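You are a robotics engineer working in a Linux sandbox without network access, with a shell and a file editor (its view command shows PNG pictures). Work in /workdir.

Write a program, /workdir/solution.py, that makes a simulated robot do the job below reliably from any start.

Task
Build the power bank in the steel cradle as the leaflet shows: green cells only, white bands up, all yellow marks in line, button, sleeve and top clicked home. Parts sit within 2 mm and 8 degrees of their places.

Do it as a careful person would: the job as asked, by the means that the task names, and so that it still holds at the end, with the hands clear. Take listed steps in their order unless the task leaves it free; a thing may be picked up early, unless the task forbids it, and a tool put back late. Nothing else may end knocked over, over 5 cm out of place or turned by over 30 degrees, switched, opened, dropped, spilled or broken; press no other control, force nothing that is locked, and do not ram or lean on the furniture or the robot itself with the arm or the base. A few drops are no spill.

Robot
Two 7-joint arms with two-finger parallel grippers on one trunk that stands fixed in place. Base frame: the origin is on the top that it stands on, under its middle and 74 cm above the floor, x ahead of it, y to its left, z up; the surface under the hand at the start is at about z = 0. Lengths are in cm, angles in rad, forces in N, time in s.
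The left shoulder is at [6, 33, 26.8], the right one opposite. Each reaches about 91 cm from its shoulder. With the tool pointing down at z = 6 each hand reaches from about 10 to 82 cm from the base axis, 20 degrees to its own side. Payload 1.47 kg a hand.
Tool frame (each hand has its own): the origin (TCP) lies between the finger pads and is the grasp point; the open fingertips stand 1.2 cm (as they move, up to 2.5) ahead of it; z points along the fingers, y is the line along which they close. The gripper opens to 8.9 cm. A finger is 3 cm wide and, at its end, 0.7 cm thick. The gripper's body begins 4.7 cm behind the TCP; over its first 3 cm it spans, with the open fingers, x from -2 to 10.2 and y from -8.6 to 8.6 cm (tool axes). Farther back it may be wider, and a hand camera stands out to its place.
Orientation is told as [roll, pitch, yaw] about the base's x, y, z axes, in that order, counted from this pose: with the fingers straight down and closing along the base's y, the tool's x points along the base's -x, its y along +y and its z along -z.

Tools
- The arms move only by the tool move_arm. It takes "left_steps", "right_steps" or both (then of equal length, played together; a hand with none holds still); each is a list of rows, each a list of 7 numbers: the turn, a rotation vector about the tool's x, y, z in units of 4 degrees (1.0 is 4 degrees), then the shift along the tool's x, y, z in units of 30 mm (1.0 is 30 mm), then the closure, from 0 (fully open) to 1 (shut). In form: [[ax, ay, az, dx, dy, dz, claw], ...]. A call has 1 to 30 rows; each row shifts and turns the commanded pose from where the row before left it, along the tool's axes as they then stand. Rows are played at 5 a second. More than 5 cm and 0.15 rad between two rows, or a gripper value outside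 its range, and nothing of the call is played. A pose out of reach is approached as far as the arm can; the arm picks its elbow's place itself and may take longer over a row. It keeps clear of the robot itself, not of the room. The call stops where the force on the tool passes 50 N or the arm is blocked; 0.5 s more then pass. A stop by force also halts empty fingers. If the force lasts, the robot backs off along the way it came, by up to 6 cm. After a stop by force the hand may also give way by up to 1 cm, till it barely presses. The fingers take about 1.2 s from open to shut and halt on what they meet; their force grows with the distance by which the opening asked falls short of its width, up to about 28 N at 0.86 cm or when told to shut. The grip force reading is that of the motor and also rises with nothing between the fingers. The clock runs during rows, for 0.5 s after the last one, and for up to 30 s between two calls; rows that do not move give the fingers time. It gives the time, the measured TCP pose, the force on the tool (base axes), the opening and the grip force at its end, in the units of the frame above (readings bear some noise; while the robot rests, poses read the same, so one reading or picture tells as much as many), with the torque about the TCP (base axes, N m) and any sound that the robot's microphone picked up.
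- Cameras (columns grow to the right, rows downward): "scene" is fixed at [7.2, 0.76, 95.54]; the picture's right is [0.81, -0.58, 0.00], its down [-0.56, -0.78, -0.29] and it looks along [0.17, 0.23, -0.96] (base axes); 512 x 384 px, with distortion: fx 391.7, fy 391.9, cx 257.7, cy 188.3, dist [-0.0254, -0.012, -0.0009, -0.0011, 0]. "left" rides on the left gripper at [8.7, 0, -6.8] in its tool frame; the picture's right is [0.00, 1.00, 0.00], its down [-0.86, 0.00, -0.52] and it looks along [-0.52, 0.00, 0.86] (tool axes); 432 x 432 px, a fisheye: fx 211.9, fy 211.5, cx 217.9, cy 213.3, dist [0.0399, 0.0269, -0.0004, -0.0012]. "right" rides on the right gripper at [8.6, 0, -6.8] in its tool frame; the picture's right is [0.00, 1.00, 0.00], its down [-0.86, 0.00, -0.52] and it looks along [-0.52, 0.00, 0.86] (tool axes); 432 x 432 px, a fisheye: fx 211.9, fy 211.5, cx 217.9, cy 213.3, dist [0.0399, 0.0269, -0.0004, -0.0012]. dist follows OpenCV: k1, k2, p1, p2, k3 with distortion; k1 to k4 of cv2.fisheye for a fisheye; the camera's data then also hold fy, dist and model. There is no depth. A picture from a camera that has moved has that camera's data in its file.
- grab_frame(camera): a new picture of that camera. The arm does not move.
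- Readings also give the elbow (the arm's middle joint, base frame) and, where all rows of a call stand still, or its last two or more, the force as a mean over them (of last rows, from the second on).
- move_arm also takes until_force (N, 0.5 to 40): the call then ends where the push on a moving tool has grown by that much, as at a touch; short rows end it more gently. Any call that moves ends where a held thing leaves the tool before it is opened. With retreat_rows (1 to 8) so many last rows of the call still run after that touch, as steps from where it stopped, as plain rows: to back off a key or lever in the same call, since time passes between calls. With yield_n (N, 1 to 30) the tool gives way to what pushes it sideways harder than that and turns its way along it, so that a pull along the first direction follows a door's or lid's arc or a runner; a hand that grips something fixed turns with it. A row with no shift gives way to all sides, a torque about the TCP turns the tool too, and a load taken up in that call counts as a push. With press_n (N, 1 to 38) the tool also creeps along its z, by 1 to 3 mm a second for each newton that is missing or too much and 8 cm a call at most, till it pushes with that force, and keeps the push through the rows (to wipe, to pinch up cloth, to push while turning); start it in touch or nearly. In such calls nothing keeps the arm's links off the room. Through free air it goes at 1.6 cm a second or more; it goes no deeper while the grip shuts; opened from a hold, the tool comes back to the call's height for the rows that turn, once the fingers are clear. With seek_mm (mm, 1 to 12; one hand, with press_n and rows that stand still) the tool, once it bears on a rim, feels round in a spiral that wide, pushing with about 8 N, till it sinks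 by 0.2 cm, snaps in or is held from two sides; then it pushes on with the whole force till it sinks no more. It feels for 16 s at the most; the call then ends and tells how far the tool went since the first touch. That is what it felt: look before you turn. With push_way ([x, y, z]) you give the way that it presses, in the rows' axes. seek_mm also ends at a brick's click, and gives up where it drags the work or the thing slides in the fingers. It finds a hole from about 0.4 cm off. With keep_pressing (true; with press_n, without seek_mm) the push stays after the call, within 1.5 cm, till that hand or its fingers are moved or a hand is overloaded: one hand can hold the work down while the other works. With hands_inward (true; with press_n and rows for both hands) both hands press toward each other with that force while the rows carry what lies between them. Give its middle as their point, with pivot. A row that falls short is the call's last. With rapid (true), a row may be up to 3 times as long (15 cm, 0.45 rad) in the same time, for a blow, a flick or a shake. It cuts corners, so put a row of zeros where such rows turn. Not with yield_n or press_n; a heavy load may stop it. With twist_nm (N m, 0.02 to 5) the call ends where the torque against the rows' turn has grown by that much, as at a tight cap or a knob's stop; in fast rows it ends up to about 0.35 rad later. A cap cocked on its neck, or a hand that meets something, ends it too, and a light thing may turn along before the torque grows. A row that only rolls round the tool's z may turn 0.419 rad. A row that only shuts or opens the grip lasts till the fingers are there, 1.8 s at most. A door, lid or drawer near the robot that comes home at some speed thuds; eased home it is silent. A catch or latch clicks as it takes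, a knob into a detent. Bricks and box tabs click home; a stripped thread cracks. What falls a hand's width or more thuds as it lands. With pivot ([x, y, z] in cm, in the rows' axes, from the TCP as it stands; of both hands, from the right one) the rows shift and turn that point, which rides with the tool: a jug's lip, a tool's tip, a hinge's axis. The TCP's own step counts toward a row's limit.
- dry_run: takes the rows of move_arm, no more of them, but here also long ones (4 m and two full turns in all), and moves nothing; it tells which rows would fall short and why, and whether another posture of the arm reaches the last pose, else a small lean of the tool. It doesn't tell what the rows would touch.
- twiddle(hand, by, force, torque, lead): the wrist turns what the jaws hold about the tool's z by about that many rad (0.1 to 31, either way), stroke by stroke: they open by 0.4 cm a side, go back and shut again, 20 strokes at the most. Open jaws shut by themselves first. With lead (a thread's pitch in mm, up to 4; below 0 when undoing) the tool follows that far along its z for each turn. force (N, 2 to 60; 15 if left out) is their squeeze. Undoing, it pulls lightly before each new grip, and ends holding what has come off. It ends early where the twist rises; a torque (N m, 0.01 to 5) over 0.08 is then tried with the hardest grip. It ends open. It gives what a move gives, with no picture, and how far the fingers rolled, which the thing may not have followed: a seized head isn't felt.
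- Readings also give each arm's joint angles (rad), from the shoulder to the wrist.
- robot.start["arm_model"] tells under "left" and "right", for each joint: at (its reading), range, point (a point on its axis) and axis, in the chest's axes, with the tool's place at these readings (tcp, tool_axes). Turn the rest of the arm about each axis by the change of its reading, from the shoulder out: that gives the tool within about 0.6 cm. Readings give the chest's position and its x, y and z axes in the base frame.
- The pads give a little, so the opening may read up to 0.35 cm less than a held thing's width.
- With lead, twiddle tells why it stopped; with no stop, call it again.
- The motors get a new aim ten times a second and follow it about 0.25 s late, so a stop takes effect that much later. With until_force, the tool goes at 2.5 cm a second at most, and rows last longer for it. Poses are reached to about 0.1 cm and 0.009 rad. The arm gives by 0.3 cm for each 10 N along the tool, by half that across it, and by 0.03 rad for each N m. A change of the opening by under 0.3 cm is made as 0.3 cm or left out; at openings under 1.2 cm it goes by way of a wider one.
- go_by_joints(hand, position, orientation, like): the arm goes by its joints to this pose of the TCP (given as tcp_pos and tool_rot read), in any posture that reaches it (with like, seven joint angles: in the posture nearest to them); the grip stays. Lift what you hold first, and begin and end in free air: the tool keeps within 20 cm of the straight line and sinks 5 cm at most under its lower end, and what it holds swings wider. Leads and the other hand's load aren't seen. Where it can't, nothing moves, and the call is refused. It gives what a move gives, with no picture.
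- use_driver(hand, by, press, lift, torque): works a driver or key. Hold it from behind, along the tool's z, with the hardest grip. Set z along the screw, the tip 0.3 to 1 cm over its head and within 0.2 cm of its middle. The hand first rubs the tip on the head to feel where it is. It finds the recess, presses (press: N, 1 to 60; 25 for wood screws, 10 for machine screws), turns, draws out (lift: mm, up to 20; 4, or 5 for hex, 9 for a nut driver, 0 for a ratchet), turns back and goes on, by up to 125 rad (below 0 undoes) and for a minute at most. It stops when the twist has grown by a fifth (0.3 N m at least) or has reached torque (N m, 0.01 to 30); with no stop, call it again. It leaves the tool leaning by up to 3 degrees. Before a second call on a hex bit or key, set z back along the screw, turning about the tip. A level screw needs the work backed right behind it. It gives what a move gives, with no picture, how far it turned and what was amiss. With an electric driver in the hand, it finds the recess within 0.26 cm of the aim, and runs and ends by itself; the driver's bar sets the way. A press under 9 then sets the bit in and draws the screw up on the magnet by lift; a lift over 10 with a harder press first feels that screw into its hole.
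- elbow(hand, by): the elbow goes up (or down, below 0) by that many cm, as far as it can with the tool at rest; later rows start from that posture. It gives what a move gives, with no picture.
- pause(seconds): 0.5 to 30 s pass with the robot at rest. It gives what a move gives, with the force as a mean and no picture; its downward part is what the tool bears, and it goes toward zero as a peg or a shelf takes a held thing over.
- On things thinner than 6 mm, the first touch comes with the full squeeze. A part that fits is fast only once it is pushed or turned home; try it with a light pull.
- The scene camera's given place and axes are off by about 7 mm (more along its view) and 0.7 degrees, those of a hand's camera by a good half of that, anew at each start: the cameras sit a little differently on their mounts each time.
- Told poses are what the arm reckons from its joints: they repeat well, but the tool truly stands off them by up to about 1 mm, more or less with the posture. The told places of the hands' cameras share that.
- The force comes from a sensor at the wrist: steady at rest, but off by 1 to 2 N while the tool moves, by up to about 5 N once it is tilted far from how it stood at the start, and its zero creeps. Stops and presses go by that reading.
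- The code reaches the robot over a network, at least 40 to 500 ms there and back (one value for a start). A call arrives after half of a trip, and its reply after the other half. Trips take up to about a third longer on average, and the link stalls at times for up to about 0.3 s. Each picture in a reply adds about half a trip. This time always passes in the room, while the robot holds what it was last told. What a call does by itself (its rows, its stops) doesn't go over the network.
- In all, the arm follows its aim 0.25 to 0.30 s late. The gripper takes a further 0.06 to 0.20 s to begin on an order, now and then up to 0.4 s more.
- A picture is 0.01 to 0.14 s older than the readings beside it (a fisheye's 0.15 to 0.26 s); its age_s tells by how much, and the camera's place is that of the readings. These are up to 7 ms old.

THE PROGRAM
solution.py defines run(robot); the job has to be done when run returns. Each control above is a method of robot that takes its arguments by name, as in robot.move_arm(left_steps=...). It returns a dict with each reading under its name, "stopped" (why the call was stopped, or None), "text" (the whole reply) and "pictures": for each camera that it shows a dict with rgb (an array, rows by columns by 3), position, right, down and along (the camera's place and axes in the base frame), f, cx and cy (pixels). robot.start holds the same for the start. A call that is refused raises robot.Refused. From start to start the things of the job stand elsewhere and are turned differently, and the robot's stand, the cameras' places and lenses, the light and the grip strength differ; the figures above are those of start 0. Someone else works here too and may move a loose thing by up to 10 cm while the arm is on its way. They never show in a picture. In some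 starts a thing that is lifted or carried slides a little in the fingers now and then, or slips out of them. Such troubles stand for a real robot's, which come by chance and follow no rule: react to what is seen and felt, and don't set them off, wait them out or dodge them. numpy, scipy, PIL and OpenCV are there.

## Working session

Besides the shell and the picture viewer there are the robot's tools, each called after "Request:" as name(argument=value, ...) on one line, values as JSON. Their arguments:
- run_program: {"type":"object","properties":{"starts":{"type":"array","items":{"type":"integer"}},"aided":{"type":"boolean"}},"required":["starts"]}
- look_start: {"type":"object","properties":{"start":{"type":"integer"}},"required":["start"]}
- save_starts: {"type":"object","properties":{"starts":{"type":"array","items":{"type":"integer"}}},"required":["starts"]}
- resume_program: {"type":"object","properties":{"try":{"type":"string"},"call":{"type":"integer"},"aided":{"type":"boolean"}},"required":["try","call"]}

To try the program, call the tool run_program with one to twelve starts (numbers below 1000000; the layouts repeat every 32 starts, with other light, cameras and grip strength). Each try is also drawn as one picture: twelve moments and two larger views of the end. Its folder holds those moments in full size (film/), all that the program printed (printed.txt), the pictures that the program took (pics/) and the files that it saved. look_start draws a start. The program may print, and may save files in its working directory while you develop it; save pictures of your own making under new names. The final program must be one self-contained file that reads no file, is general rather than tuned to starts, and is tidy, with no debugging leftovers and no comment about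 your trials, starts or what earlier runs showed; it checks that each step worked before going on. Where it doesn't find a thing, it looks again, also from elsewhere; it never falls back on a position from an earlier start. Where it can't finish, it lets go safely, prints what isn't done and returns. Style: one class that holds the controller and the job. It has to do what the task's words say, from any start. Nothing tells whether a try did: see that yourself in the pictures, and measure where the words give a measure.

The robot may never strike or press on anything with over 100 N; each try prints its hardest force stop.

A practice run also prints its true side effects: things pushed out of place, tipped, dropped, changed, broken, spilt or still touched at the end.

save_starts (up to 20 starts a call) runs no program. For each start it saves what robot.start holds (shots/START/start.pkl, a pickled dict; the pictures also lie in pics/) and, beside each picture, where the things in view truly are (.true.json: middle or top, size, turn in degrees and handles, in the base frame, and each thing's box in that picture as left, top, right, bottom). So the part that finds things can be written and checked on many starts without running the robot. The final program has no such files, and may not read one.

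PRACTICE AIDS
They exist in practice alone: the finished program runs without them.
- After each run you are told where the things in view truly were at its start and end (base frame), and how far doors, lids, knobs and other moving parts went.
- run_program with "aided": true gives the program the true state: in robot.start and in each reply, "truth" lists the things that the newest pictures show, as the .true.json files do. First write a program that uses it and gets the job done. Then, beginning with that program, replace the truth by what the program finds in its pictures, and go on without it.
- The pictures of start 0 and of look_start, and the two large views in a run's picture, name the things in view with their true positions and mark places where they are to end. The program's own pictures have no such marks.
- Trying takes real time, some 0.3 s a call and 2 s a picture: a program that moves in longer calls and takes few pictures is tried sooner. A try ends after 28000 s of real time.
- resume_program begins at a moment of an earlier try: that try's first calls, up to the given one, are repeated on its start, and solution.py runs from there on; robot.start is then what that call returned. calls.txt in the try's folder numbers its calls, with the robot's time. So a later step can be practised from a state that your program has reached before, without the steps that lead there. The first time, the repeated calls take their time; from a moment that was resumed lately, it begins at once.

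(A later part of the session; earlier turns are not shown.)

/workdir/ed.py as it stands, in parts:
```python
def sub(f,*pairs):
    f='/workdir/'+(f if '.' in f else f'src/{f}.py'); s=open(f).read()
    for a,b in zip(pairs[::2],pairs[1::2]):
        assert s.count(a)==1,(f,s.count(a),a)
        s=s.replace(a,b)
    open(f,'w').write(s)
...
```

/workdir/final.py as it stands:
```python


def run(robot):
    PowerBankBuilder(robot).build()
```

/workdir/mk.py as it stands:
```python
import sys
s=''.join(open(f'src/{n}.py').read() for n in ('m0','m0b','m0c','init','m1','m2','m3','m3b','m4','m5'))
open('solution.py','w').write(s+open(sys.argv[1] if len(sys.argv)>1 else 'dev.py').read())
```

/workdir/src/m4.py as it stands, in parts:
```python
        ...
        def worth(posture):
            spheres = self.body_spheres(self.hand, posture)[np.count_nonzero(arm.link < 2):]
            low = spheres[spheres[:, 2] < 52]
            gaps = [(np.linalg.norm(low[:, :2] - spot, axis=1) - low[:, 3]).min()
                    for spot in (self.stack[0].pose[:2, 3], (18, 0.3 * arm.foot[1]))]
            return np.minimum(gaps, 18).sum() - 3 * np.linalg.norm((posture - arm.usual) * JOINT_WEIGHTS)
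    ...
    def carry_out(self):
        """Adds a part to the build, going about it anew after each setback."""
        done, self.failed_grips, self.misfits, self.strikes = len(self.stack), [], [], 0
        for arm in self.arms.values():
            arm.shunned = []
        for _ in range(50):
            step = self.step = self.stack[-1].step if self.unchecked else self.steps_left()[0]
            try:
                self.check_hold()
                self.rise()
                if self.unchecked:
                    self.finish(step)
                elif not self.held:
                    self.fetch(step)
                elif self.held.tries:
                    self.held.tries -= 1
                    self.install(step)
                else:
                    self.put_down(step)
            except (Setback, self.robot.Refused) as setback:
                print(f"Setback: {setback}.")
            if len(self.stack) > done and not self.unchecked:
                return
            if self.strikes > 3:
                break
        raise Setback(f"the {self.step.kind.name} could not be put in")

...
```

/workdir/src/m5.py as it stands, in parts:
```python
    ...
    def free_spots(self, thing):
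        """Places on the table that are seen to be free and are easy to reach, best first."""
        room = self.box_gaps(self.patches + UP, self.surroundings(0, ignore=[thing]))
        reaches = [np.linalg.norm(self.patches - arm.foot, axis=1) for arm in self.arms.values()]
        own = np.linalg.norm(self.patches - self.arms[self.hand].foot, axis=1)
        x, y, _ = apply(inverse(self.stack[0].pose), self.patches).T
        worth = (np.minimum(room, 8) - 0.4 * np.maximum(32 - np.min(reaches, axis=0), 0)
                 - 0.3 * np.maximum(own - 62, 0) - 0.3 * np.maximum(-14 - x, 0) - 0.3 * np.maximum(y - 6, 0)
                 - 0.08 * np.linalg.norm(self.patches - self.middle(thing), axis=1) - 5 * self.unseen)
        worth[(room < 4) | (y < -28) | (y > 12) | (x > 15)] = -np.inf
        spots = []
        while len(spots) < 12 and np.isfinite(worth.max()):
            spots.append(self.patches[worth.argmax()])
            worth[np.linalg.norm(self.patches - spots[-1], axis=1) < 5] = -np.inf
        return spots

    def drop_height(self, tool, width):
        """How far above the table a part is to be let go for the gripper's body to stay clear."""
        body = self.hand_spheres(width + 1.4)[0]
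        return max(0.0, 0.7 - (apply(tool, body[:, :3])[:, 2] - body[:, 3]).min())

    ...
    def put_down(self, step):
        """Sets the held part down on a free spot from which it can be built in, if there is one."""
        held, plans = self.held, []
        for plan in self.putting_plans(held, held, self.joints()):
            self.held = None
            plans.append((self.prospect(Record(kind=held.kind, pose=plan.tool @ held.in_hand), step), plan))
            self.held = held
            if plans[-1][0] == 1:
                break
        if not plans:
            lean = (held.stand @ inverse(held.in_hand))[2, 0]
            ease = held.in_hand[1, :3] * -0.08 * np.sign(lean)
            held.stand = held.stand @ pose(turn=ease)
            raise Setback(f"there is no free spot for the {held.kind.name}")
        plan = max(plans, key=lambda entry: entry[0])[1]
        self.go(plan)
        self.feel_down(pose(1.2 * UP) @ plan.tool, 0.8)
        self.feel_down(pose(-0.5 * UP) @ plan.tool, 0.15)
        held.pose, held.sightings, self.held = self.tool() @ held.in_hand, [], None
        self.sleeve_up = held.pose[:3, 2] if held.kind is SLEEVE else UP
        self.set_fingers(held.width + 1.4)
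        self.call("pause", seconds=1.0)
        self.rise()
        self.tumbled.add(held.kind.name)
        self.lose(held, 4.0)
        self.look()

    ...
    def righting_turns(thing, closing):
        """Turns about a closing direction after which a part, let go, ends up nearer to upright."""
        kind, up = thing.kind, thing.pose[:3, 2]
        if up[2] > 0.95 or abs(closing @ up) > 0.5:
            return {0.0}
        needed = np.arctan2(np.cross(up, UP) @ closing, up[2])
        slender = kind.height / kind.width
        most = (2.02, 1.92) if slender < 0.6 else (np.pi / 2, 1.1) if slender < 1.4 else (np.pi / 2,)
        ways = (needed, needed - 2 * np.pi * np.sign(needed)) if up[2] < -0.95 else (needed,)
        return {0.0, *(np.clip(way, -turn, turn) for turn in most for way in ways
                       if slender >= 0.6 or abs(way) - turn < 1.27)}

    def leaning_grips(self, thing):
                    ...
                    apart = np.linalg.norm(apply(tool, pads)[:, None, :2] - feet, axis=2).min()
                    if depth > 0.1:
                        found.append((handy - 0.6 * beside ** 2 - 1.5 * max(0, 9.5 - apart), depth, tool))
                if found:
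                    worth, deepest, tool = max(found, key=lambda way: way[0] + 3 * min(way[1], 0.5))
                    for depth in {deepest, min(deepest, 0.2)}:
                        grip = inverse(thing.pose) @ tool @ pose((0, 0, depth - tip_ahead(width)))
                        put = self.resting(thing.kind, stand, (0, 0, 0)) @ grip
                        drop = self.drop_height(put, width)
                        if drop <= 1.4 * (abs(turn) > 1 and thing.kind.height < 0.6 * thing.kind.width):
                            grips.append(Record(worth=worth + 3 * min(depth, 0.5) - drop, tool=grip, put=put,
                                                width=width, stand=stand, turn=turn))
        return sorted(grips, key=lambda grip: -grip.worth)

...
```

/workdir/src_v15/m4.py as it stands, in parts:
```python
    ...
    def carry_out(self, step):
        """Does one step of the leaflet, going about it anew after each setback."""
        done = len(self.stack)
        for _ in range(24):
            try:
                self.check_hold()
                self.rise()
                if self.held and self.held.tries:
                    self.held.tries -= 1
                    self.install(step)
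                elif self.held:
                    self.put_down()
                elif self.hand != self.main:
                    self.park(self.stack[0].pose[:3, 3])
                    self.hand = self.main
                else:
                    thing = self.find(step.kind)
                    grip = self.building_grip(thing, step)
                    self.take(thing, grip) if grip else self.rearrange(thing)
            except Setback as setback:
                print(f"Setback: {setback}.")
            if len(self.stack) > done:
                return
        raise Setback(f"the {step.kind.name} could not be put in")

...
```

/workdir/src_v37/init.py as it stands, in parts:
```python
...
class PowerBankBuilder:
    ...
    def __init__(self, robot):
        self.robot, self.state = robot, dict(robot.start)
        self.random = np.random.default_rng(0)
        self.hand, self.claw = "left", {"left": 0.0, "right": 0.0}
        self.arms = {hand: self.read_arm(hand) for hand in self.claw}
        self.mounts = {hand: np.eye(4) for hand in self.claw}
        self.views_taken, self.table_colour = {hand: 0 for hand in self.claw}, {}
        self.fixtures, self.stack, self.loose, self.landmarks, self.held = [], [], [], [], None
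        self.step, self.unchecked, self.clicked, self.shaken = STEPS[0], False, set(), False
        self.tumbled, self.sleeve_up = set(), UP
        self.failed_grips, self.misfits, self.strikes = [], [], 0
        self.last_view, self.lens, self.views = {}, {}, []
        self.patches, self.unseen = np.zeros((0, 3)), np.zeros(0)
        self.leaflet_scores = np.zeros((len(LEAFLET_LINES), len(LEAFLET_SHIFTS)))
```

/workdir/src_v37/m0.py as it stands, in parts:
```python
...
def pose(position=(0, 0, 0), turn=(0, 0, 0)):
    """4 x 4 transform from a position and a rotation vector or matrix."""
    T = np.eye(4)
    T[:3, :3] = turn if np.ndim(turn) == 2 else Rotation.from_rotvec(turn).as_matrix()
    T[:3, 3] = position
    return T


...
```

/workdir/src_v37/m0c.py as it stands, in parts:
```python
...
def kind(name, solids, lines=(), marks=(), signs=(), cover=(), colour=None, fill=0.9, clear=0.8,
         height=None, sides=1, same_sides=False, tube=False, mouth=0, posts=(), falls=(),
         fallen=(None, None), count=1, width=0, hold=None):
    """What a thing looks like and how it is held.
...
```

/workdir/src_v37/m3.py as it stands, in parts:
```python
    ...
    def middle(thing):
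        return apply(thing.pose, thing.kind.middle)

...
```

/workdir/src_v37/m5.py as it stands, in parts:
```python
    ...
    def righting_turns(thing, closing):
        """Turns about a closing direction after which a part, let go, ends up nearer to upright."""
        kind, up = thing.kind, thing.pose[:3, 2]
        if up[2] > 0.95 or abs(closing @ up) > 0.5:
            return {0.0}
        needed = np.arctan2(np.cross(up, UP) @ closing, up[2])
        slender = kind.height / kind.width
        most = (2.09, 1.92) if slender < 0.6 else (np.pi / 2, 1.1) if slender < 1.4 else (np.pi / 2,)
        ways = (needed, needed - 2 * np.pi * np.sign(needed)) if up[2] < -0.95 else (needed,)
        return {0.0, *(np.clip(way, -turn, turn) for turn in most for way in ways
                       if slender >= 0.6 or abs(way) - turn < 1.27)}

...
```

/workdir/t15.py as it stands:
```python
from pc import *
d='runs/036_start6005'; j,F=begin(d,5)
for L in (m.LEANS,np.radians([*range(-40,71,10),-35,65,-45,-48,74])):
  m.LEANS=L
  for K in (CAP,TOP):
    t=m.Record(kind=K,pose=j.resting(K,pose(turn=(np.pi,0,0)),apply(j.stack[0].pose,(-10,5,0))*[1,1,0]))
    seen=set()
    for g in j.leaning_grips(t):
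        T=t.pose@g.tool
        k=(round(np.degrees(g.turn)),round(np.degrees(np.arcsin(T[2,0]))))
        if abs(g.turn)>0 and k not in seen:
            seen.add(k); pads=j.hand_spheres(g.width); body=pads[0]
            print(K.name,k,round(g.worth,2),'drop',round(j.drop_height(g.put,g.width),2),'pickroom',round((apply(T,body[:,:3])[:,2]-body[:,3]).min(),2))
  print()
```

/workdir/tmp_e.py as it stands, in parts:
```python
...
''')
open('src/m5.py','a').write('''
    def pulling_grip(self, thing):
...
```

```bash
cd /workdir && for s in 6005 6012 6013 6014; do echo == $s; grep -h "SAB\|turning\|put down\|Setback\|MB\|pull" runs/040_start$s/dev.txt runs/040_start$s/printed.txt | grep -v NONE | sed 's/err \[[^]]*\]//; s/array//' | cut -c1-130; done
```

```text
== 6005
[2 t9 p0] SAB plan 2 /workdir/runs/040_start6005
[8 t20 p2]   turning left cap  -0.4 tilt 0/0 lean -40 -> 70 w 4.45 worth 5.3 room 4.0 q5 1.1 cpu 1.9
[39 t82 p8]   put down [ 8.16  5.2  10.96] [(([8.74, 5.48, 0.8 ]), 169)]
[39 t82 p8] SAB done cap 1.92
[49 t103 p11]   turning left cap  -177.3 tilt 180/169 lean -0 -> -0 w 4.45 worth 1.3 room 4.0 q5 0.3 cpu 9.8
[49 t103 p11]   turning right cap  -177.3 tilt 180/169 lean 0 -> 0 w 4.45 worth 1.2 room 4.0 q5 -0.1 cpu 4.9
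[73 t163 p16]   put down [11.1   4.06 11.08] [(([10.68,  4.3 ,  0.8 ]), 177)]
[81 t183 p18]   turning left cap  179.7 tilt 180/177 lean -0 -> -0 w 4.45 worth 1.2 room 4.0 q5 0.4 cpu 11.6
[81 t183 p18]   turning right cap  179.7 tilt 180/177 lean -0 -> -0 w 4.45 worth 1.3 room 4.0 q5 -0.2 cpu 2.4
[105 t244 p23]   put down [ 8.12 10.21 11.05] [(([ 7.97, 10.23,  0.8 ]), 180)]
[109 t251 p24]   turning left cap  -0.4 tilt 180/180 lean 0 -> 0 w 4.45 worth 1.2 room 4.0 q5 0.1 cpu 8.3
[109 t251 p24]   turning right cap  -0.4 tilt 180/180 lean 0 -> 0 w 4.45 worth 1.2 room 4.0 q5 -0.1 cpu 4.0
[134 t311 p29]   put down [10.93  4.35 11.05] [(([10.76,  4.35,  0.8 ]), 180)]
[137 t319 p30]   turning left cap  0.4 tilt 180/180 lean -0 -> -0 w 4.45 worth 1.3 room 4.0 q5 0.3 cpu 7.6
[137 t319 p30]   turning right cap  0.4 tilt 180/180 lean 0 -> 0 w 4.45 worth 1.3 room 4.0 q5 -0.2 cpu 2.0
[161 t378 p35]   put down [ 7.88 10.27 11.12] [(([ 7.91, 10.24,  0.8 ]), 180)]
[165 t386 p36]   turning left cap  89.8 tilt 180/180 lean 0 -> 0 w 4.45 worth 1.2 room 4.0 q5 0.1 cpu 11.3
[165 t386 p36]   turning right cap  89.8 tilt 180/180 lean 0 -> 0 w 4.45 worth 1.2 room 4.0 q5 -0.1 cpu 2.9
[190 t449 p41]   put down [10.92  4.16 11.03] [(([10.74,  4.15,  0.8 ]), 180)]
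MB 270
    if self.ncall>190: import resource; print('MB',resource.getrusage(0).ru_maxrss//1024); raise RuntimeError('enough')
[191 t456 p41] END 1 cpu 168 MB 270 mount [-0.38 -0.12  0.46]
== 6012
[2 t6 p0] SAB plan 0 /workdir/runs/040_start6012
[14 t32 p3]   turning left cap  0.4 tilt 0/0 lean 65 -> -45 w 4.45 worth 5.1 room 0.9 q5 1.5 cpu 3.2
[42 t82 p8]   put down [-15.59 -22.73  12.43] [(([-15.38, -22.39,   0.8 ]), 169)]
[42 t82 p8] SAB done cap 1.92
[53 t102 p11]   turning left cap  178.2 tilt 180/169 lean -35 -> 75 w 4.45 worth 6.9 room 4.0 q5 0.7 cpu 2.6
Setback: the cap is not where it was.
[62 t117 p13]   turning left cap  177.8 tilt 180/169 lean -35 -> 75 w 4.45 worth 6.8 room 4.0 q5 -0.7 cpu 3.8
[90 t168 p18]   put down [-14.58 -28.17  10.76] [(([-16.5 , -22.44,   0.8 ]), 177)]
[95 t178 p19]   turning left cap  -89.8 tilt 180/177 lean -35 -> 75 w 4.45 worth 6.4 room 4.0 q5 0.9 cpu 6.2
[122 t229 p24]   put down [-14.89 -28.26  10.77] [(([-14.89, -27.75,   0.8 ]), 0)]
[127 t237 p25] SAB RECOVERED cap  0.4 tilt 0/0
[127 t237 p25] END 1 cpu 64 MB 251 mount [-0.19 -0.2   0.32]
== 6013
[2 t6 p0] SAB plan 1 /workdir/runs/040_start6013
[23 t56 p6]   turning left cap  -0.3 tilt 0/0 lean -40 -> 70 w 4.45 worth 2.4 room 0.0 q5 -1.2 cpu 1.3
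[60 t132 p11]   put down [-12.43 -29.1   10.93] [(([-12.55, -28.74,   0.8 ]), 169)]
[60 t132 p11] SAB done cap 1.92
[68 t149 p13]   turning left cap  1.6 tilt 180/169 lean -35 -> 75 w 4.45 worth 7.0 room 3.3 q5 -0.5 cpu 3.2
Setback: the cap is not where it was.
[79 t173 p16]   turning left cap  4.3 tilt 180/169 lean -35 -> 75 w 4.45 worth 7.0 room 4.0 q5 0.9 cpu 4.5
Setback: the cap is not where it was.
[90 t198 p19]   turning left cap  0.7 tilt 180/169 lean -40 -> 70 w 4.45 worth 5.9 room 2.9 q5 -0.6 cpu 8.0
Setback: the cap is not where it was.
[101 t230 p22]   turning left cap  3.6 tilt 180/169 lean 65 -> -45 w 4.45 worth 6.1 room 1.8 q5 1.3 cpu 5.7
[128 t291 p27]   put down [-13.58 -28.08  12.36] [(([-13.39, -27.13,   0.8 ]), 0)]
[131 t298 p28] SAB RECOVERED cap  -0.1 tilt 0/0
[131 t298 p28] END 1 cpu 85 MB 257 mount [-0.06 -0.44 -1.05]
== 6014
[1 t8 p0] SAB plan 2 /workdir/runs/040_start6014
[38 t94 p5]   turning left cap  0.4 tilt 0/0 lean 65 -> -45 w 4.45 worth 4.8 room 0.8 q5 -0.1 cpu 7.9
[74 t170 p10]   put down [ 10.4  -27.63  12.29] [(([ 10.53, -27.57,   0.8 ]), 169)]
[74 t170 p10] SAB done cap 1.92
[89 t207 p11]   turning left cap  -1.6 tilt 180/169 lean -35 -> 75 w 4.45 worth 6.6 room 1.5 q5 0.2 cpu 10.2
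Setback: the cap is not where it was.
[136 t320 p16]   turning left cap  95.1 tilt 180/169 lean -40 -> 70 w 4.45 worth 5.5 room 1.7 q5 0.3 cpu 17.2
[166 t393 p21]   put down [  9.99 -27.38  10.89] [(([  6.36, -22.37,   0.8 ]), 169)]
[173 t410 p22]   turning left cap  -176.8 tilt 180/169 lean -35 -> 75 w 4.45 worth 6.7 room 2.1 q5 -0.2 cpu 11.7
Setback: the cap is not where it was.
MB 333
    if self.ncall>190: import resource; print('MB',resource.getrusage(0).ru_maxrss//1024); raise RuntimeError('enough')
[191 t471 p24] END 1 cpu 209 MB 333 mount [ 0.11 -0.15 -0.22]
```

```bash
cd /workdir && cat > tmp_a.py <<'E'
from ed import *
sub('src/m5.py',"(2.02, 1.92) if","(2.09, 1.92) if")
sub('src/m5.py',"""                        drop = self.drop_height(put, width)
                        if drop <= 1.4 * (abs(turn) > 1 and thing.kind.height < 0.6 * thing.kind.width):
""","""                        drop, cramp = (self.drop_height(T, width) for T in (put, thing.pose @ grip))
                        may_drop = abs(turn) > 1 and thing.kind.height < 0.6 * thing.kind.width
                        if drop <= 1.4 * may_drop and cramp < 0.21:
""")
sub('src/m5.py',"""        worth[(room < 4) |""","""        for spot in self.used_spots:
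            worth[np.linalg.norm((self.patches - spot)[:, :2], axis=1) < 4] -= 2
        worth[(room < 4) |""")
sub('src/m5.py',"""        self.sleeve_up = held.pose[:3, 2] if""","""        self.used_spots.append(self.middle(held))
        self.sleeve_up = held.pose[:3, 2] if""")
sub('src/init.py',"self.failed_grips, self.misfits, self.strikes = [], [], 0","self.failed_grips, self.misfits, self.used_spots, self.strikes = [], [], [], 0")
sub('src/m4.py',"""        done, self.failed_grips, self.misfits, self.strikes = len(self.stack), [], [], 0
""","""        done = len(self.stack)
        self.failed_grips, self.misfits, self.used_spots, self.strikes = [], [], [], 0
""")
E
python3 tmp_a.py && python3 mk.py && python3 t15.py | head -12; cat t_resume.py | head -30; grep -n "dumps" dev.py | head
```

```text
cap (110, -35) 7.75 drop 0.0 pickroom 1.51
cap (-110, 70) 7.09 drop 0.29 pickroom 1.79
cap (110, -40) 6.82 drop 0.0 pickroom 0.59
cap (-110, 65) 6.55 drop 0.23 pickroom 2.04
cap (-120, 70) 5.24 drop 1.2 pickroom 1.98
cap (-110, 60) 4.77 drop 1.07 pickroom 2.58
top (-110, 70) 6.52 drop 0.11 pickroom 1.63
top (110, -35) 5.86 drop 0.0 pickroom 1.44
top (-110, 65) 5.85 drop 0.03 pickroom 1.94
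top (-120, 70) 4.68 drop 1.37 pickroom 1.69
top (-110, 60) 4.48 drop 1.28 pickroom 2.22


_run=run
class Joined:
    def __init__(s,robot):
        import pickle,glob,json
        s.real=robot; s.Refused=robot.Refused; s.i=0
        for name,k in json.load(open('/workdir/resume.json')):
            start,log=pickle.load(open(glob.glob(f'/workdir/runs/*{name}*/log.pkl')[-1],'rb'))
            done=[i for i,e in enumerate(log) if e[2] is not None]
            r=log[done[k-1]][2]
            if np.allclose(r['left_tcp_pos'],robot.start['left_tcp_pos'],atol=.3) and np.allclose(r['right_tcp_pos'],robot.start['right_tcp_pos'],atol=.3):
                s.start,s.log=start,log[:done[k-1]+1]; return
        raise RuntimeError('no log fits')
    def __getattr__(s,name):
        def f(**a):
            if s.i>=len(s.log): return getattr(s.real,name)(**a)
            c,b,r=s.log[s.i]; s.i+=1
            if c!=name: raise RuntimeError(f'diverged at {s.i}: {name} vs {c}')
            if r is None: raise s.Refused('refused')
            return r
        return f
def run(robot): _run(Joined(robot))
6:        super().__init__(robot); self.log=[]; self.dumps=[]; self.truth=robot.start.get('truth',[]); self.ncall=0; self.npic=0
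43:        self.dumps.append(dict(n=self.npic,hand=view.hand,mount=self.mounts[view.hand].copy(),step=[s is step for s in STEPS].index(True),stack=[(t.kind.name,t.pose.copy(),t.seat) for t in self.stack],others=[(t.kind.name,t.pose.copy()) for t in self.others(*self.stack)],robot=view.robot))
81:    pickle.dump(j.dumps,open('dumps.pkl','wb')); pickle.dump((robot.start,j.log),open('log.pkl','wb')); sys.stdout.close(); sys.stdout=out
```

```bash
cd /workdir && python3 mk.py final.py && awk 'length>110' solution.py | wc -l && python3 -c "import solution" && cp solution.py runs/041_sol.py && diff runs/037_sol.py solution.py
```

```text
0
279c279
<         self.failed_grips, self.misfits, self.strikes = [], [], 0
---
>         self.failed_grips, self.misfits, self.used_spots, self.strikes = [], [], [], 0
464c464
<                       fixed=fixed, feet=feet,
---
>                       fixed=fixed, feet=feet, leeway=0.0,
492,493c492,494
<     def handiness(self, postures, links):
<         """How far (about cm) postures are from a low elbow, a wound-up shoulder or a raised tool."""
---
>     def link_room(self, postures, links, world):
>         """For each posture, the spare room (cm) round each sphere from the upper arm to the wrist,
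>         and how far it is from a low elbow, a wound-up shoulder, a raised tool and reaching backward."""
494a496,499
>         link, spheres = arm.link[arm.link > 1], arm.spheres[arm.link > 1]
>         own = links[:, link]
>         centres = (own[..., :3, :3] @ spheres[:, :3, None])[..., 0] + own[..., :3, 3]
>         gaps = np.minimum(self.box_gaps(centres, world), centres[..., 2] - 0.7)
497,499c502,505
<         return np.min([elbow - np.interp(postures[:, 3], (1.0, 1.8), (33, 42)),
<                        15 * (2.5 - np.abs(postures[:, 0] + postures[:, 2])),
<                        30 * (-tools[:, 2, 2] - 0.1), tools[:, 0, 3] + 12], axis=0)
---
>         return np.column_stack([gaps - spheres[:, 3] - np.where(link < 5, ELBOW_GAP, WRIST_GAP),
>                                 elbow - np.interp(postures[:, 3], (1.0, 1.8), (33, 42)),
>                                 15 * (2.5 - np.abs(postures[:, 0] + postures[:, 2])),
>                                 30 * (-tools[:, 2, 2] - 0.1), tools[:, 0, 3] + 12])
514,517c520
<         swing = (link > 1) & (link < 7)
<         gaps = np.minimum(self.box_gaps(centres[:, swing], world), centres[:, swing, 2] - 0.7)
<         room = (gaps - radii[swing] - np.where(link[swing] < 5, ELBOW_GAP, WRIST_GAP)).min(1)
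<         room = np.minimum(room, self.handiness(postures, links))
---
>         room = (self.link_room(postures, links, world) + world.leeway).min(1)
563a567,568
>         at_ends = self.link_room(ends, self.links(self.arms[self.hand], ends), world).min(0)
>         world.leeway = np.maximum(LEAST_ROOM - at_ends, 0)  # what is cramped at an end may stay so
1260,1261c1265,1267
<                 self.go(plan)
<                 self.look()
---
>                 with suppress(Setback):
>                     self.go(plan)
>                     self.look()
1374c1380,1381
<         room = np.minimum(self.arm_room(postures, world), self.hand_room(self.tools_at(postures), world))
---
>         room = np.hstack([np.minimum(self.arm_room(few, world), self.hand_room(self.tools_at(few), world))
>                           for few in np.array_split(postures, len(postures) // 100 + 1)])
1816c1823,1824
<         done, self.failed_grips, self.misfits, self.strikes = len(self.stack), [], [], 0
---
>         done = len(self.stack)
>         self.failed_grips, self.misfits, self.used_spots, self.strikes = [], [], [], 0
1845,1847c1853,1858
<         self.hand = max(self.arms, key=lambda hand: np.linalg.norm(self.arms[hand].foot - cradle))
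<         self.arms[self.hand].rest = self.plan_rest()
<         self.change_hands()
---
>         idle = self.hand = max(self.arms, key=lambda hand: np.linalg.norm(self.arms[hand].foot - cradle))
>         for attempt in range(6):
>             if self.hand == idle:
>                 self.arms[idle].rest = self.plan_rest() if attempt < 5 else self.joints()
>                 with suppress(Setback):
>                     self.change_hands()
1889a1901,1902
>         for spot in self.used_spots:
>             worth[np.linalg.norm((self.patches - spot)[:, :2], axis=1) < 4] -= 2
1948a1962
>         self.used_spots.append(self.middle(held))
2015,2016c2029,2031
<                         drop = self.drop_height(put, width)
<                         if drop <= 1.4 * (abs(turn) > 1 and thing.kind.height < 0.6 * thing.kind.width):
---
>                         drop, cramp = (self.drop_height(T, width) for T in (put, thing.pose @ grip))
>                         may_drop = abs(turn) > 1 and thing.kind.height < 0.6 * thing.kind.width
>                         if drop <= 1.4 * may_drop and cramp < 0.21:
```

Request:
run_program(starts=[5049,5050,5056,5057,5058,5059,5060,5061,5062,5063,5064,5065], aided=false)

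```text
start 5049: the program ran to its end; ended at 625 s after 383 calls; force stops 0; side effects: none; picture: runs/041_start5049/film.png
truly, at the start (base frame, cm): black cell shell middle [30.6, 39.2, 1.8], turned -30.0 degrees; green cell middle [64.0, 22.0, 3.3], turned 76.0 degrees; green cell middle [67.5, 27.2, 3.3], turned 105.0 degrees; green cell middle [38.3, 42.1, 3.3], turned -127.0 degrees; green cell middle [56.8, 15.5, 3.3], turned -73.0 degrees; white contact cap middle [71.1, 34.5, 0.8], turned -103.0 degrees; blue charge board middle [54.2, 53.2, 0.8], turned -69.0 degrees; orange button middle [52.7, 16.9, 0.6], turned -135.0 degrees; teal sleeve middle [68.1, 48.0, 2.7], turned 112.0 degrees; black top cap middle [43.1, 38.0, 0.6], turned -109.0 degrees; wiring chart middle [38.9, -27.6, 14.0], turned -135.0 degrees; bench supply middle [27.6, -16.3, 4.0], turned -135.0 degrees; phone tester middle [18.1, -25.9, 4.7], turned -135.0 degrees; bench meter middle [37.2, -6.8, 4.0], turned -135.0 degrees; red test plug middle [17.5, -9.6, 0.6], turned -135.0 degrees; blue test plug middle [20.9, -6.2, 0.6], turned -135.0 degrees
truly, at the end (base frame, cm): black cell shell middle [56.2, 31.4, 3.4], turned -135.0 degrees; blue charge board middle [56.2, 31.4, 9.4], turned -135.0 degrees; orange button middle [55.6, 32.0, 9.8], turned -119.0 degrees; teal sleeve middle [56.2, 31.4, 6.9], turned 135.0 degrees; black top cap middle [56.2, 31.4, 9.7], turned -135.0 degrees; wiring chart middle [38.9, -27.6, 14.0], turned -135.0 degrees; bench supply middle [27.6, -16.3, 4.0], turned -135.0 degrees
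The power bank is built.

start 5050: the program ran to its end; ended at 891 s after 444 calls; force stops 0; side effects: none; picture: runs/041_start5050/film.png
truly, at the start (base frame, cm): black cell shell middle [64.8, 25.0, 1.8], turned -34.0 degrees; green cell middle [44.5, 25.9, 3.3], turned -96.0 degrees; green cell middle [49.3, 23.2, 3.3], turned -21.0 degrees; green cell middle [27.0, 36.9, 3.3], turned 77.0 degrees; green cell middle [29.2, 19.2, 3.3], turned -75.0 degrees; white contact cap middle [48.1, 50.9, 0.8], turned -80.0 degrees; blue charge board middle [36.9, 47.7, 0.8], turned 44.0 degrees; orange button middle [50.5, 39.9, 0.6], turned -21.0 degrees; teal sleeve middle [68.2, 40.9, 2.7], turned 180.0 degrees; black top cap middle [43.6, 5.4, 0.6], turned -173.0 degrees; wiring chart middle [38.9, -27.6, 14.0], turned -135.0 degrees; phone tester middle [18.1, -25.9, 4.7], turned -135.0 degrees; bench supply middle [27.6, -16.3, 4.0], turned -135.0 degrees; bench meter middle [37.2, -6.8, 4.0], turned -135.0 degrees; steel cradle middle [56.3, 31.4, 1.2], turned -135.0 degrees; red test plug middle [17.5, -9.6, 0.6], turned -135.0 degrees
truly, at the end (base frame, cm): black cell shell middle [56.2, 31.4, 3.4], turned -135.0 degrees; blue charge board middle [56.2, 31.4, 9.4], turned -135.0 degrees; orange button middle [55.6, 32.0, 9.8], turned -67.0 degrees; teal sleeve middle [56.2, 31.4, 6.9], turned 135.0 degrees; black top cap middle [56.2, 31.4, 9.7], turned -135.0 degrees; wiring chart middle [38.9, -27.6, 14.0], turned -135.0 degrees; bench supply middle [27.6, -16.3, 4.0], turned -135.0 degrees
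Setback: the cell slipped out of the fingers.
Setback: the cell slipped out of the fingers.
The power bank is built.

start 5056: the program ran to its end; ended at 1850 s after 919 calls; force stops 0; side effects: none; picture: runs/041_start5056/film.png
truly, at the start (base frame, cm): black cell shell middle [23.2, 45.0, 1.8], turned 160.0 degrees; green cell middle [31.9, 18.5, 3.3], turned -103.0 degrees; green cell middle [12.8, 8.4, 3.3], turned 173.0 degrees; green cell middle [45.5, 5.2, 3.3], turned 73.0 degrees; green cell middle [21.5, 20.6, 3.3], turned -174.0 degrees; white contact cap middle [26.5, 16.5, 0.8], turned -95.0 degrees; blue charge board middle [21.5, 30.0, 0.8], turned -176.0 degrees; orange button middle [34.1, 44.2, 0.6], turned -165.0 degrees; teal sleeve middle [14.5, 20.6, 2.7], turned 66.0 degrees; black top cap middle [41.9, 23.6, 0.6], turned -91.0 degrees; rusty cell middle [33.4, 9.0, 3.8], turned -90.0 degrees; yellow test plug middle [34.1, 2.6, 0.6], turned -90.0 degrees; wooden cell stand middle [29.1, 9.0, 1.1], turned -90.0 degrees; bench meter middle [46.1, -13.5, 4.0], turned -90.0 degrees; yellow test plug middle [34.1, -8.6, 0.6], turned -90.0 degrees; short yellow lead middle [23.5, -3.0, 0.3]
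truly, at the end (base frame, cm): black cell shell middle [32.6, 27.0, 3.4], turned -90.0 degrees; blue charge board middle [32.6, 27.1, 9.4], turned -90.0 degrees; orange button middle [31.8, 27.1, 9.8], turned 164.0 degrees; teal sleeve middle [32.6, 27.0, 6.9], turned 0.0 degrees; black top cap middle [32.6, 27.0, 9.7], turned -90.0 degrees
Setback: the shell is not where it was.
Setback: the cell slipped out of the fingers.
Setback: the cell is not where it was.
Setback: the cell is not where it was.
Setback: the cell is not where it was.
Setback: the cell is not where it was.
The power bank is built.

start 5057: the program ran to its end; ended at 640 s after 357 calls; force stops 0; side effects: none; picture: runs/041_start5057/film.png
truly, at the start (base frame, cm): black cell shell middle [41.9, 46.0, 1.8], turned 92.0 degrees; green cell middle [49.8, 26.6, 3.3], turned 129.0 degrees; green cell middle [54.4, 44.5, 3.3], turned 40.0 degrees; green cell middle [48.1, 40.2, 3.3], turned 129.0 degrees; green cell middle [58.0, 21.0, 3.3], turned -137.0 degrees; white contact cap middle [68.9, 27.9, 0.8], turned -46.0 degrees; blue charge board middle [39.1, 32.9, 0.8], turned -72.0 degrees; orange button middle [49.3, 44.6, 0.6], turned -9.0 degrees; teal sleeve middle [56.7, 51.6, 2.7], turned 134.0 degrees; black top cap middle [71.0, 42.9, 0.6], turned 111.0 degrees; wiring chart middle [38.9, -27.6, 14.0], turned -135.0 degrees; bench supply middle [27.6, -16.3, 4.0], turned -135.0 degrees; phone tester middle [18.1, -25.9, 4.7], turned -135.0 degrees; bench meter middle [37.2, -6.8, 4.0], turned -135.0 degrees; red test plug middle [17.5, -9.6, 0.6], turned -135.0 degrees; blue test plug middle [20.9, -6.2, 0.6], turned -135.0 degrees
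truly, at the end (base frame, cm): black cell shell middle [56.3, 31.4, 3.4], turned -135.0 degrees; white contact cap middle [56.3, 31.4, 8.5], turned -135.0 degrees; blue charge board middle [56.2, 31.4, 9.4], turned -135.0 degrees; orange button middle [55.6, 31.9, 9.8], turned -24.0 degrees; teal sleeve middle [56.3, 31.4, 6.9], turned 135.0 degrees; black top cap middle [56.3, 31.4, 9.7], turned -135.0 degrees; wiring chart middle [38.9, -27.6, 14.0], turned -135.0 degrees; bench supply middle [27.6, -16.3, 4.0], turned -135.0 degrees
The power bank is built.

start 5058: the program ran to its end; ended at 783 s after 416 calls; force stops 0; side effects: none; picture: runs/041_start5058/film.png
truly, at the start (base frame, cm): black cell shell middle [15.5, 22.7, 1.8], turned 28.0 degrees; green cell middle [35.7, 35.5, 3.3], turned 7.0 degrees; green cell middle [25.0, 43.7, 3.3], turned 0.0 degrees; green cell middle [42.3, 43.8, 3.3], turned 121.0 degrees; green cell middle [23.2, 18.4, 3.3], turned -70.0 degrees; white contact cap middle [32.6, 16.2, 0.8], turned -173.0 degrees; blue charge board middle [32.1, 47.0, 0.8], turned 44.0 degrees; orange button middle [38.7, 43.1, 0.6], turned -84.0 degrees; teal sleeve middle [22.4, 34.8, 2.7], turned -107.0 degrees; black top cap middle [3.3, 12.5, 0.6], turned -59.0 degrees; rusty cell middle [33.4, 9.0, 3.8], turned -90.0 degrees; yellow test plug middle [34.1, 2.6, 0.6], turned -90.0 degrees; bench meter middle [46.1, -13.5, 4.0], turned -90.0 degrees; wooden cell stand middle [29.1, 9.0, 1.1], turned -90.0 degrees; power bank leaflet middle [57.5, 27.0, 13.3], turned -90.0 degrees; yellow test plug middle [34.1, -8.6, 0.6], turned -90.0 degrees
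truly, at the end (base frame, cm): black cell shell middle [32.6, 27.0, 3.4], turned -90.0 degrees; blue charge board middle [32.7, 27.1, 9.4], turned -90.0 degrees; orange button middle [31.9, 27.1, 9.8], turned 35.0 degrees; teal sleeve middle [32.6, 27.0, 6.9], turned 0.0 degrees; black top cap middle [32.6, 27.0, 9.7], turned -90.0 degrees
The power bank is built.

start 5059: the program ran to its end; ended at 656 s after 381 calls; force stops 0; side effects: none; picture: runs/041_start5059/film.png
truly, at the start (base frame, cm): black cell shell middle [38.3, 43.2, 1.8], turned -5.0 degrees; green cell middle [61.0, 42.4, 3.3], turned 169.0 degrees; green cell middle [43.9, 27.1, 3.3], turned 71.0 degrees; green cell middle [43.0, 51.8, 3.3], turned 87.0 degrees; green cell middle [67.7, 30.2, 3.3], turned -140.0 degrees; white contact cap middle [72.3, 36.5, 0.8], turned -30.0 degrees; blue charge board middle [47.3, 46.2, 0.8], turned -57.0 degrees; orange button middle [55.5, 50.3, 0.6], turned -104.0 degrees; teal sleeve middle [42.8, 35.1, 2.7], turned -112.0 degrees; black top cap middle [53.2, 20.4, 0.6], turned 119.0 degrees; wiring chart middle [38.9, -27.6, 14.0], turned -135.0 degrees; bench supply middle [27.6, -16.3, 4.0], turned -135.0 degrees; phone tester middle [18.1, -25.9, 4.7], turned -135.0 degrees; bench meter middle [37.2, -6.8, 4.0], turned -135.0 degrees; steel cradle middle [56.3, 31.4, 1.2], turned -135.0 degrees; red test plug middle [17.5, -9.6, 0.6], turned -135.0 degrees
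truly, at the end (base frame, cm): black cell shell middle [56.2, 31.4, 3.4], turned -135.0 degrees; white contact cap middle [56.2, 31.4, 8.5], turned -135.0 degrees; blue charge board middle [56.2, 31.3, 9.4], turned -135.0 degrees; orange button middle [55.6, 31.9, 9.8], turned -120.0 degrees; teal sleeve middle [56.2, 31.4, 6.9], turned -135.0 degrees; black top cap middle [56.2, 31.4, 9.7], turned -135.0 degrees; wiring chart middle [38.9, -27.6, 14.0], turned -135.0 degrees; bench supply middle [27.6, -16.3, 4.0], turned -135.0 degrees
Setback: the shell is not where it was.
The power bank is built.

start 5060: the program ran to its end; ended at 685 s after 382 calls; force stops 0; side effects: none; picture: runs/041_start5060/film.png
truly, at the start (base frame, cm): black cell shell middle [41.5, 49.1, 1.8], turned 36.0 degrees; green cell middle [53.7, 15.7, 3.3], turned -119.0 degrees; green cell middle [63.2, 43.3, 3.3], turned -50.0 degrees; green cell middle [50.7, 37.2, 3.3], turned 166.0 degrees; green cell middle [49.9, 21.4, 3.3], turned -127.0 degrees; white contact cap middle [30.9, 32.8, 0.8], turned -61.0 degrees; blue charge board middle [47.1, 43.1, 0.8], turned 144.0 degrees; teal sleeve middle [72.8, 41.3, 2.7], turned 145.0 degrees; black top cap middle [66.8, 34.2, 0.6], turned 118.0 degrees; wiring chart middle [38.9, -27.6, 14.0], turned -135.0 degrees; phone tester middle [18.1, -25.9, 4.7], turned -135.0 degrees; bench supply middle [27.6, -16.3, 4.0], turned -135.0 degrees; bench meter middle [37.2, -6.8, 4.0], turned -135.0 degrees; red test plug middle [17.5, -9.6, 0.6], turned -135.0 degrees; steel cradle middle [56.3, 31.4, 1.2], turned -135.0 degrees; blue test plug middle [20.9, -6.2, 0.6], turned -135.0 degrees
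truly, at the end (base frame, cm): black cell shell middle [56.2, 31.4, 3.4], turned -135.0 degrees; blue charge board middle [56.2, 31.4, 9.4], turned -133.0 degrees; orange button middle [55.6, 31.9, 9.8], turned -46.0 degrees; teal sleeve middle [56.2, 31.4, 6.9], turned 136.0 degrees; black top cap middle [56.2, 31.4, 9.7], turned -134.0 degrees; wiring chart middle [38.9, -27.6, 14.0], turned -135.0 degrees; bench supply middle [27.6, -16.3, 4.0], turned -135.0 degrees
The power bank is built.

start 5061: the program ran to its end; ended at 3220 s after 1302 calls; force stops 0; side effects: pb sleeve on the floor; picture: runs/041_start5061/film.png
truly, at the start (base frame, cm): black cell shell middle [35.7, 44.7, 1.8], turned 85.0 degrees; green cell middle [31.3, 14.4, 3.3], turned 26.0 degrees; green cell middle [47.8, 6.3, 3.3], turned 100.0 degrees; green cell middle [35.2, 14.4, 3.3], turned 15.0 degrees; green cell middle [42.3, 23.4, 3.3], turned 102.0 degrees; white contact cap middle [40.7, 37.6, 0.8], turned -1.0 degrees; blue charge board middle [5.0, 16.1, 0.8], turned 100.0 degrees; orange button middle [28.9, 40.0, 0.6], turned -111.0 degrees; teal sleeve middle [21.1, 37.5, 2.7], turned 100.0 degrees; black top cap middle [21.8, 17.4, 0.6], turned -71.0 degrees; rusty cell middle [33.4, 9.0, 3.8], turned -90.0 degrees; yellow test plug middle [34.1, 2.6, 0.6], turned -90.0 degrees; wooden cell stand middle [29.1, 9.0, 1.1], turned -90.0 degrees; power bank leaflet middle [57.6, 30.2, 13.3], turned -88.0 degrees; bench meter middle [46.1, -13.5, 4.0], turned -90.0 degrees; yellow test plug middle [34.1, -8.6, 0.6], turned -90.0 degrees
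truly, at the end (base frame, cm): black cell shell middle [32.3, 27.1, 3.4], turned -90.0 degrees; green cell middle [31.2, 26.1, 5.2], turned 53.0 degrees; green cell middle [31.2, 28.1, 5.2], turned 156.0 degrees; green cell middle [33.3, 28.1, 5.2], turned 46.0 degrees; green cell middle [33.3, 26.1, 5.2], turned 110.0 degrees; white contact cap middle [32.2, 27.1, 8.5], turned -89.0 degrees; blue charge board middle [32.2, 27.2, 9.5], turned -89.0 degrees; orange button middle [31.4, 27.2, 9.8], turned 101.0 degrees; black top cap middle [21.8, 17.4, 0.6], turned -71.0 degrees; power bank leaflet middle [57.6, 30.2, 13.3], turned -88.0 degrees
Setback: the shell slipped out of the fingers.
Setback: the shell did not go in.
Setback: the shell did not go in.
Setback: the sleeve slipped out of the fingers.
Setback: there is no free route for the arm.
Setback: there is no free route for the arm.
Setback: no sleeve is to be seen.
Setback: there is no free route for the arm.
Setback: no sleeve is to be seen.
Setback: no sleeve is to be seen.
Setback: no sleeve is to be seen.
Gave up: the sleeve could not be put in. Not done: sleeve, top.

start 5062: the program ran to its end; ended at 853 s after 421 calls; force stops 0; side effects: none; picture: runs/041_start5062/film.png
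truly, at the start (base frame, cm): black cell shell middle [36.6, 59.4, 1.8], turned -22.0 degrees; green cell middle [39.7, 38.7, 3.3], turned 134.0 degrees; green cell middle [25.5, 20.1, 3.3], turned 113.0 degrees; green cell middle [42.3, 50.5, 3.3], turned -77.0 degrees; green cell middle [41.1, 19.6, 3.3], turned 54.0 degrees; white contact cap middle [20.5, 59.1, 0.8], turned 169.0 degrees; blue charge board middle [12.7, 52.3, 0.8], turned 99.0 degrees; orange button middle [20.1, 35.0, 0.6], turned -10.0 degrees; teal sleeve middle [25.7, 69.8, 2.7], turned -103.0 degrees; black top cap middle [18.2, 44.0, 0.6], turned -115.0 degrees; bench meter middle [46.1, 6.5, 4.0], turned -90.0 degrees; wiring chart middle [62.0, -7.0, 14.0], turned -90.0 degrees; bench supply middle [46.1, -7.0, 4.0], turned -90.0 degrees; blue test plug middle [34.1, 6.6, 0.6], turned -90.0 degrees; blue test plug middle [34.1, -4.6, 0.6], turned -90.0 degrees; yellow test plug middle [34.1, 11.4, 0.6], turned -90.0 degrees
truly, at the end (base frame, cm): black cell shell middle [32.6, 47.0, 3.4], turned -90.0 degrees; blue charge board middle [32.6, 47.0, 9.4], turned -90.0 degrees; orange button middle [31.8, 47.0, 9.8], turned 142.0 degrees; teal sleeve middle [32.6, 47.0, 6.9], turned -90.0 degrees; black top cap middle [32.6, 47.0, 9.8], turned -90.0 degrees
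Setback: the sleeve is not where it was.
The power bank is built.

start 5063: the program ran to its end; ended at 696 s after 401 calls; force stops 0; side effects: none; picture: runs/041_start5063/film.png
truly, at the start (base frame, cm): black cell shell middle [40.2, 53.8, 1.8], turned 77.0 degrees; green cell middle [45.6, 38.2, 3.3], turned -34.0 degrees; green cell middle [47.3, 19.9, 3.3], turned -54.0 degrees; green cell middle [31.9, 33.1, 3.3], turned 147.0 degrees; green cell middle [70.5, 31.0, 3.3], turned 63.0 degrees; white contact cap middle [58.2, 50.6, 0.8], turned 90.0 degrees; blue charge board middle [47.0, 44.7, 0.8], turned -145.0 degrees; orange button middle [67.7, 34.0, 0.6], turned -80.0 degrees; teal sleeve middle [65.2, 41.5, 2.7], turned -139.0 degrees; black top cap middle [41.9, 32.5, 0.6], turned -156.0 degrees; wiring chart middle [38.9, -27.6, 14.0], turned -135.0 degrees; phone tester middle [18.1, -25.9, 4.7], turned -135.0 degrees; bench supply middle [27.6, -16.3, 4.0], turned -135.0 degrees; steel cradle middle [56.3, 31.4, 1.2], turned -135.0 degrees; bench meter middle [37.2, -6.8, 4.0], turned -135.0 degrees; wooden cell stand middle [41.1, 21.1, 1.1], turned -135.0 degrees
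truly, at the end (base frame, cm): black cell shell middle [56.2, 31.4, 3.4], turned -135.0 degrees; white contact cap middle [56.2, 31.4, 8.5], turned -135.0 degrees; blue charge board middle [56.3, 31.3, 9.4], turned -135.0 degrees; orange button middle [55.7, 31.9, 9.8], turned -95.0 degrees; teal sleeve middle [56.2, 31.4, 6.9], turned -135.0 degrees; black top cap middle [56.2, 31.4, 9.7], turned -135.0 degrees; wiring chart middle [38.9, -27.6, 14.0], turned -135.0 degrees; bench supply middle [27.6, -16.3, 4.0], turned -135.0 degrees
Setback: the shell is not where it was.
Setback: the button is not where it was.
The power bank is built.

start 5064: the program ran to its end; ended at 1044 s after 528 calls; force stops 0; side effects: none; picture: runs/041_start5064/film.png
truly, at the start (base frame, cm): black cell shell middle [34.5, 36.4, 1.8], turned -81.0 degrees; green cell middle [36.8, 18.3, 3.3], turned 106.0 degrees; green cell middle [9.5, 23.7, 3.3], turned -171.0 degrees; green cell middle [15.0, 39.3, 3.3], turned 107.0 degrees; green cell middle [41.3, 17.6, 3.3], turned 36.0 degrees; white contact cap middle [16.7, 23.3, 0.8], turned 136.0 degrees; blue charge board middle [5.0, 11.0, 0.8], turned 67.0 degrees; orange button middle [23.3, 21.9, 0.6], turned 102.0 degrees; teal sleeve middle [42.0, 35.2, 2.7], turned 100.0 degrees; black top cap middle [25.0, 40.2, 0.6], turned -15.0 degrees; bench meter middle [46.1, -13.5, 4.0], turned -90.0 degrees; rusty cell middle [33.4, 9.0, 3.8], turned -90.0 degrees; yellow test plug middle [34.1, 2.6, 0.6], turned -90.0 degrees; power bank leaflet middle [56.9, 32.1, 13.3], turned -91.0 degrees; yellow test plug middle [34.1, -8.6, 0.6], turned -90.0 degrees; blue test plug middle [34.1, -13.4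, 0.6], turned -90.0 degrees
truly, at the end (base frame, cm): black cell shell middle [32.6, 27.0, 3.4], turned -90.0 degrees; blue charge board middle [32.6, 27.0, 9.4], turned -90.0 degrees; orange button middle [31.8, 27.0, 9.8], turned 12.0 degrees; teal sleeve middle [32.6, 27.0, 6.9], turned 90.0 degrees; black top cap middle [32.6, 27.0, 9.7], turned -90.0 degrees
The power bank is built.

start 5065: the program ran to its end; ended at 630 s after 369 calls; force stops 0; side effects: none; picture: runs/041_start5065/film.png
truly, at the start (base frame, cm): black cell shell middle [40.9, 51.1, 1.8], turned 90.0 degrees; green cell middle [50.3, 23.0, 3.3], turned -94.0 degrees; green cell middle [24.9, 38.0, 3.3], turned -24.0 degrees; green cell middle [66.2, 25.0, 3.3], turned -139.0 degrees; green cell middle [55.4, 44.5, 3.3], turned -37.0 degrees; white contact cap middle [64.7, 37.6, 0.8], turned -179.0 degrees; blue charge board middle [61.1, 22.9, 0.8], turned 132.0 degrees; orange button middle [28.5, 32.3, 0.6], turned -129.0 degrees; teal sleeve middle [45.2, 35.4, 2.7], turned 9.0 degrees; black top cap middle [55.5, 56.9, 0.6], turned 170.0 degrees; wiring chart middle [38.9, -27.6, 14.0], turned -135.0 degrees; phone tester middle [18.1, -25.9, 4.7], turned -135.0 degrees; bench supply middle [27.6, -16.3, 4.0], turned -135.0 degrees; bench meter middle [37.2, -6.8, 4.0], turned -135.0 degrees; steel cradle middle [56.3, 31.4, 1.2], turned -135.0 degrees; wooden cell stand middle [41.1, 21.1, 1.1], turned -135.0 degrees
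truly, at the end (base frame, cm): black cell shell middle [56.2, 31.4, 3.4], turned -135.0 degrees; blue charge board middle [56.2, 31.5, 9.4], turned -136.0 degrees; orange button middle [55.6, 32.1, 9.8], turned -55.0 degrees; teal sleeve middle [56.2, 31.4, 6.9], turned -46.0 degrees; black top cap middle [56.2, 31.4, 9.7], turned -136.0 degrees; wiring chart middle [38.9, -27.6, 14.0], turned -135.0 degrees; bench supply middle [27.6, -16.3, 4.0], turned -135.0 degrees
The power bank is built.
```

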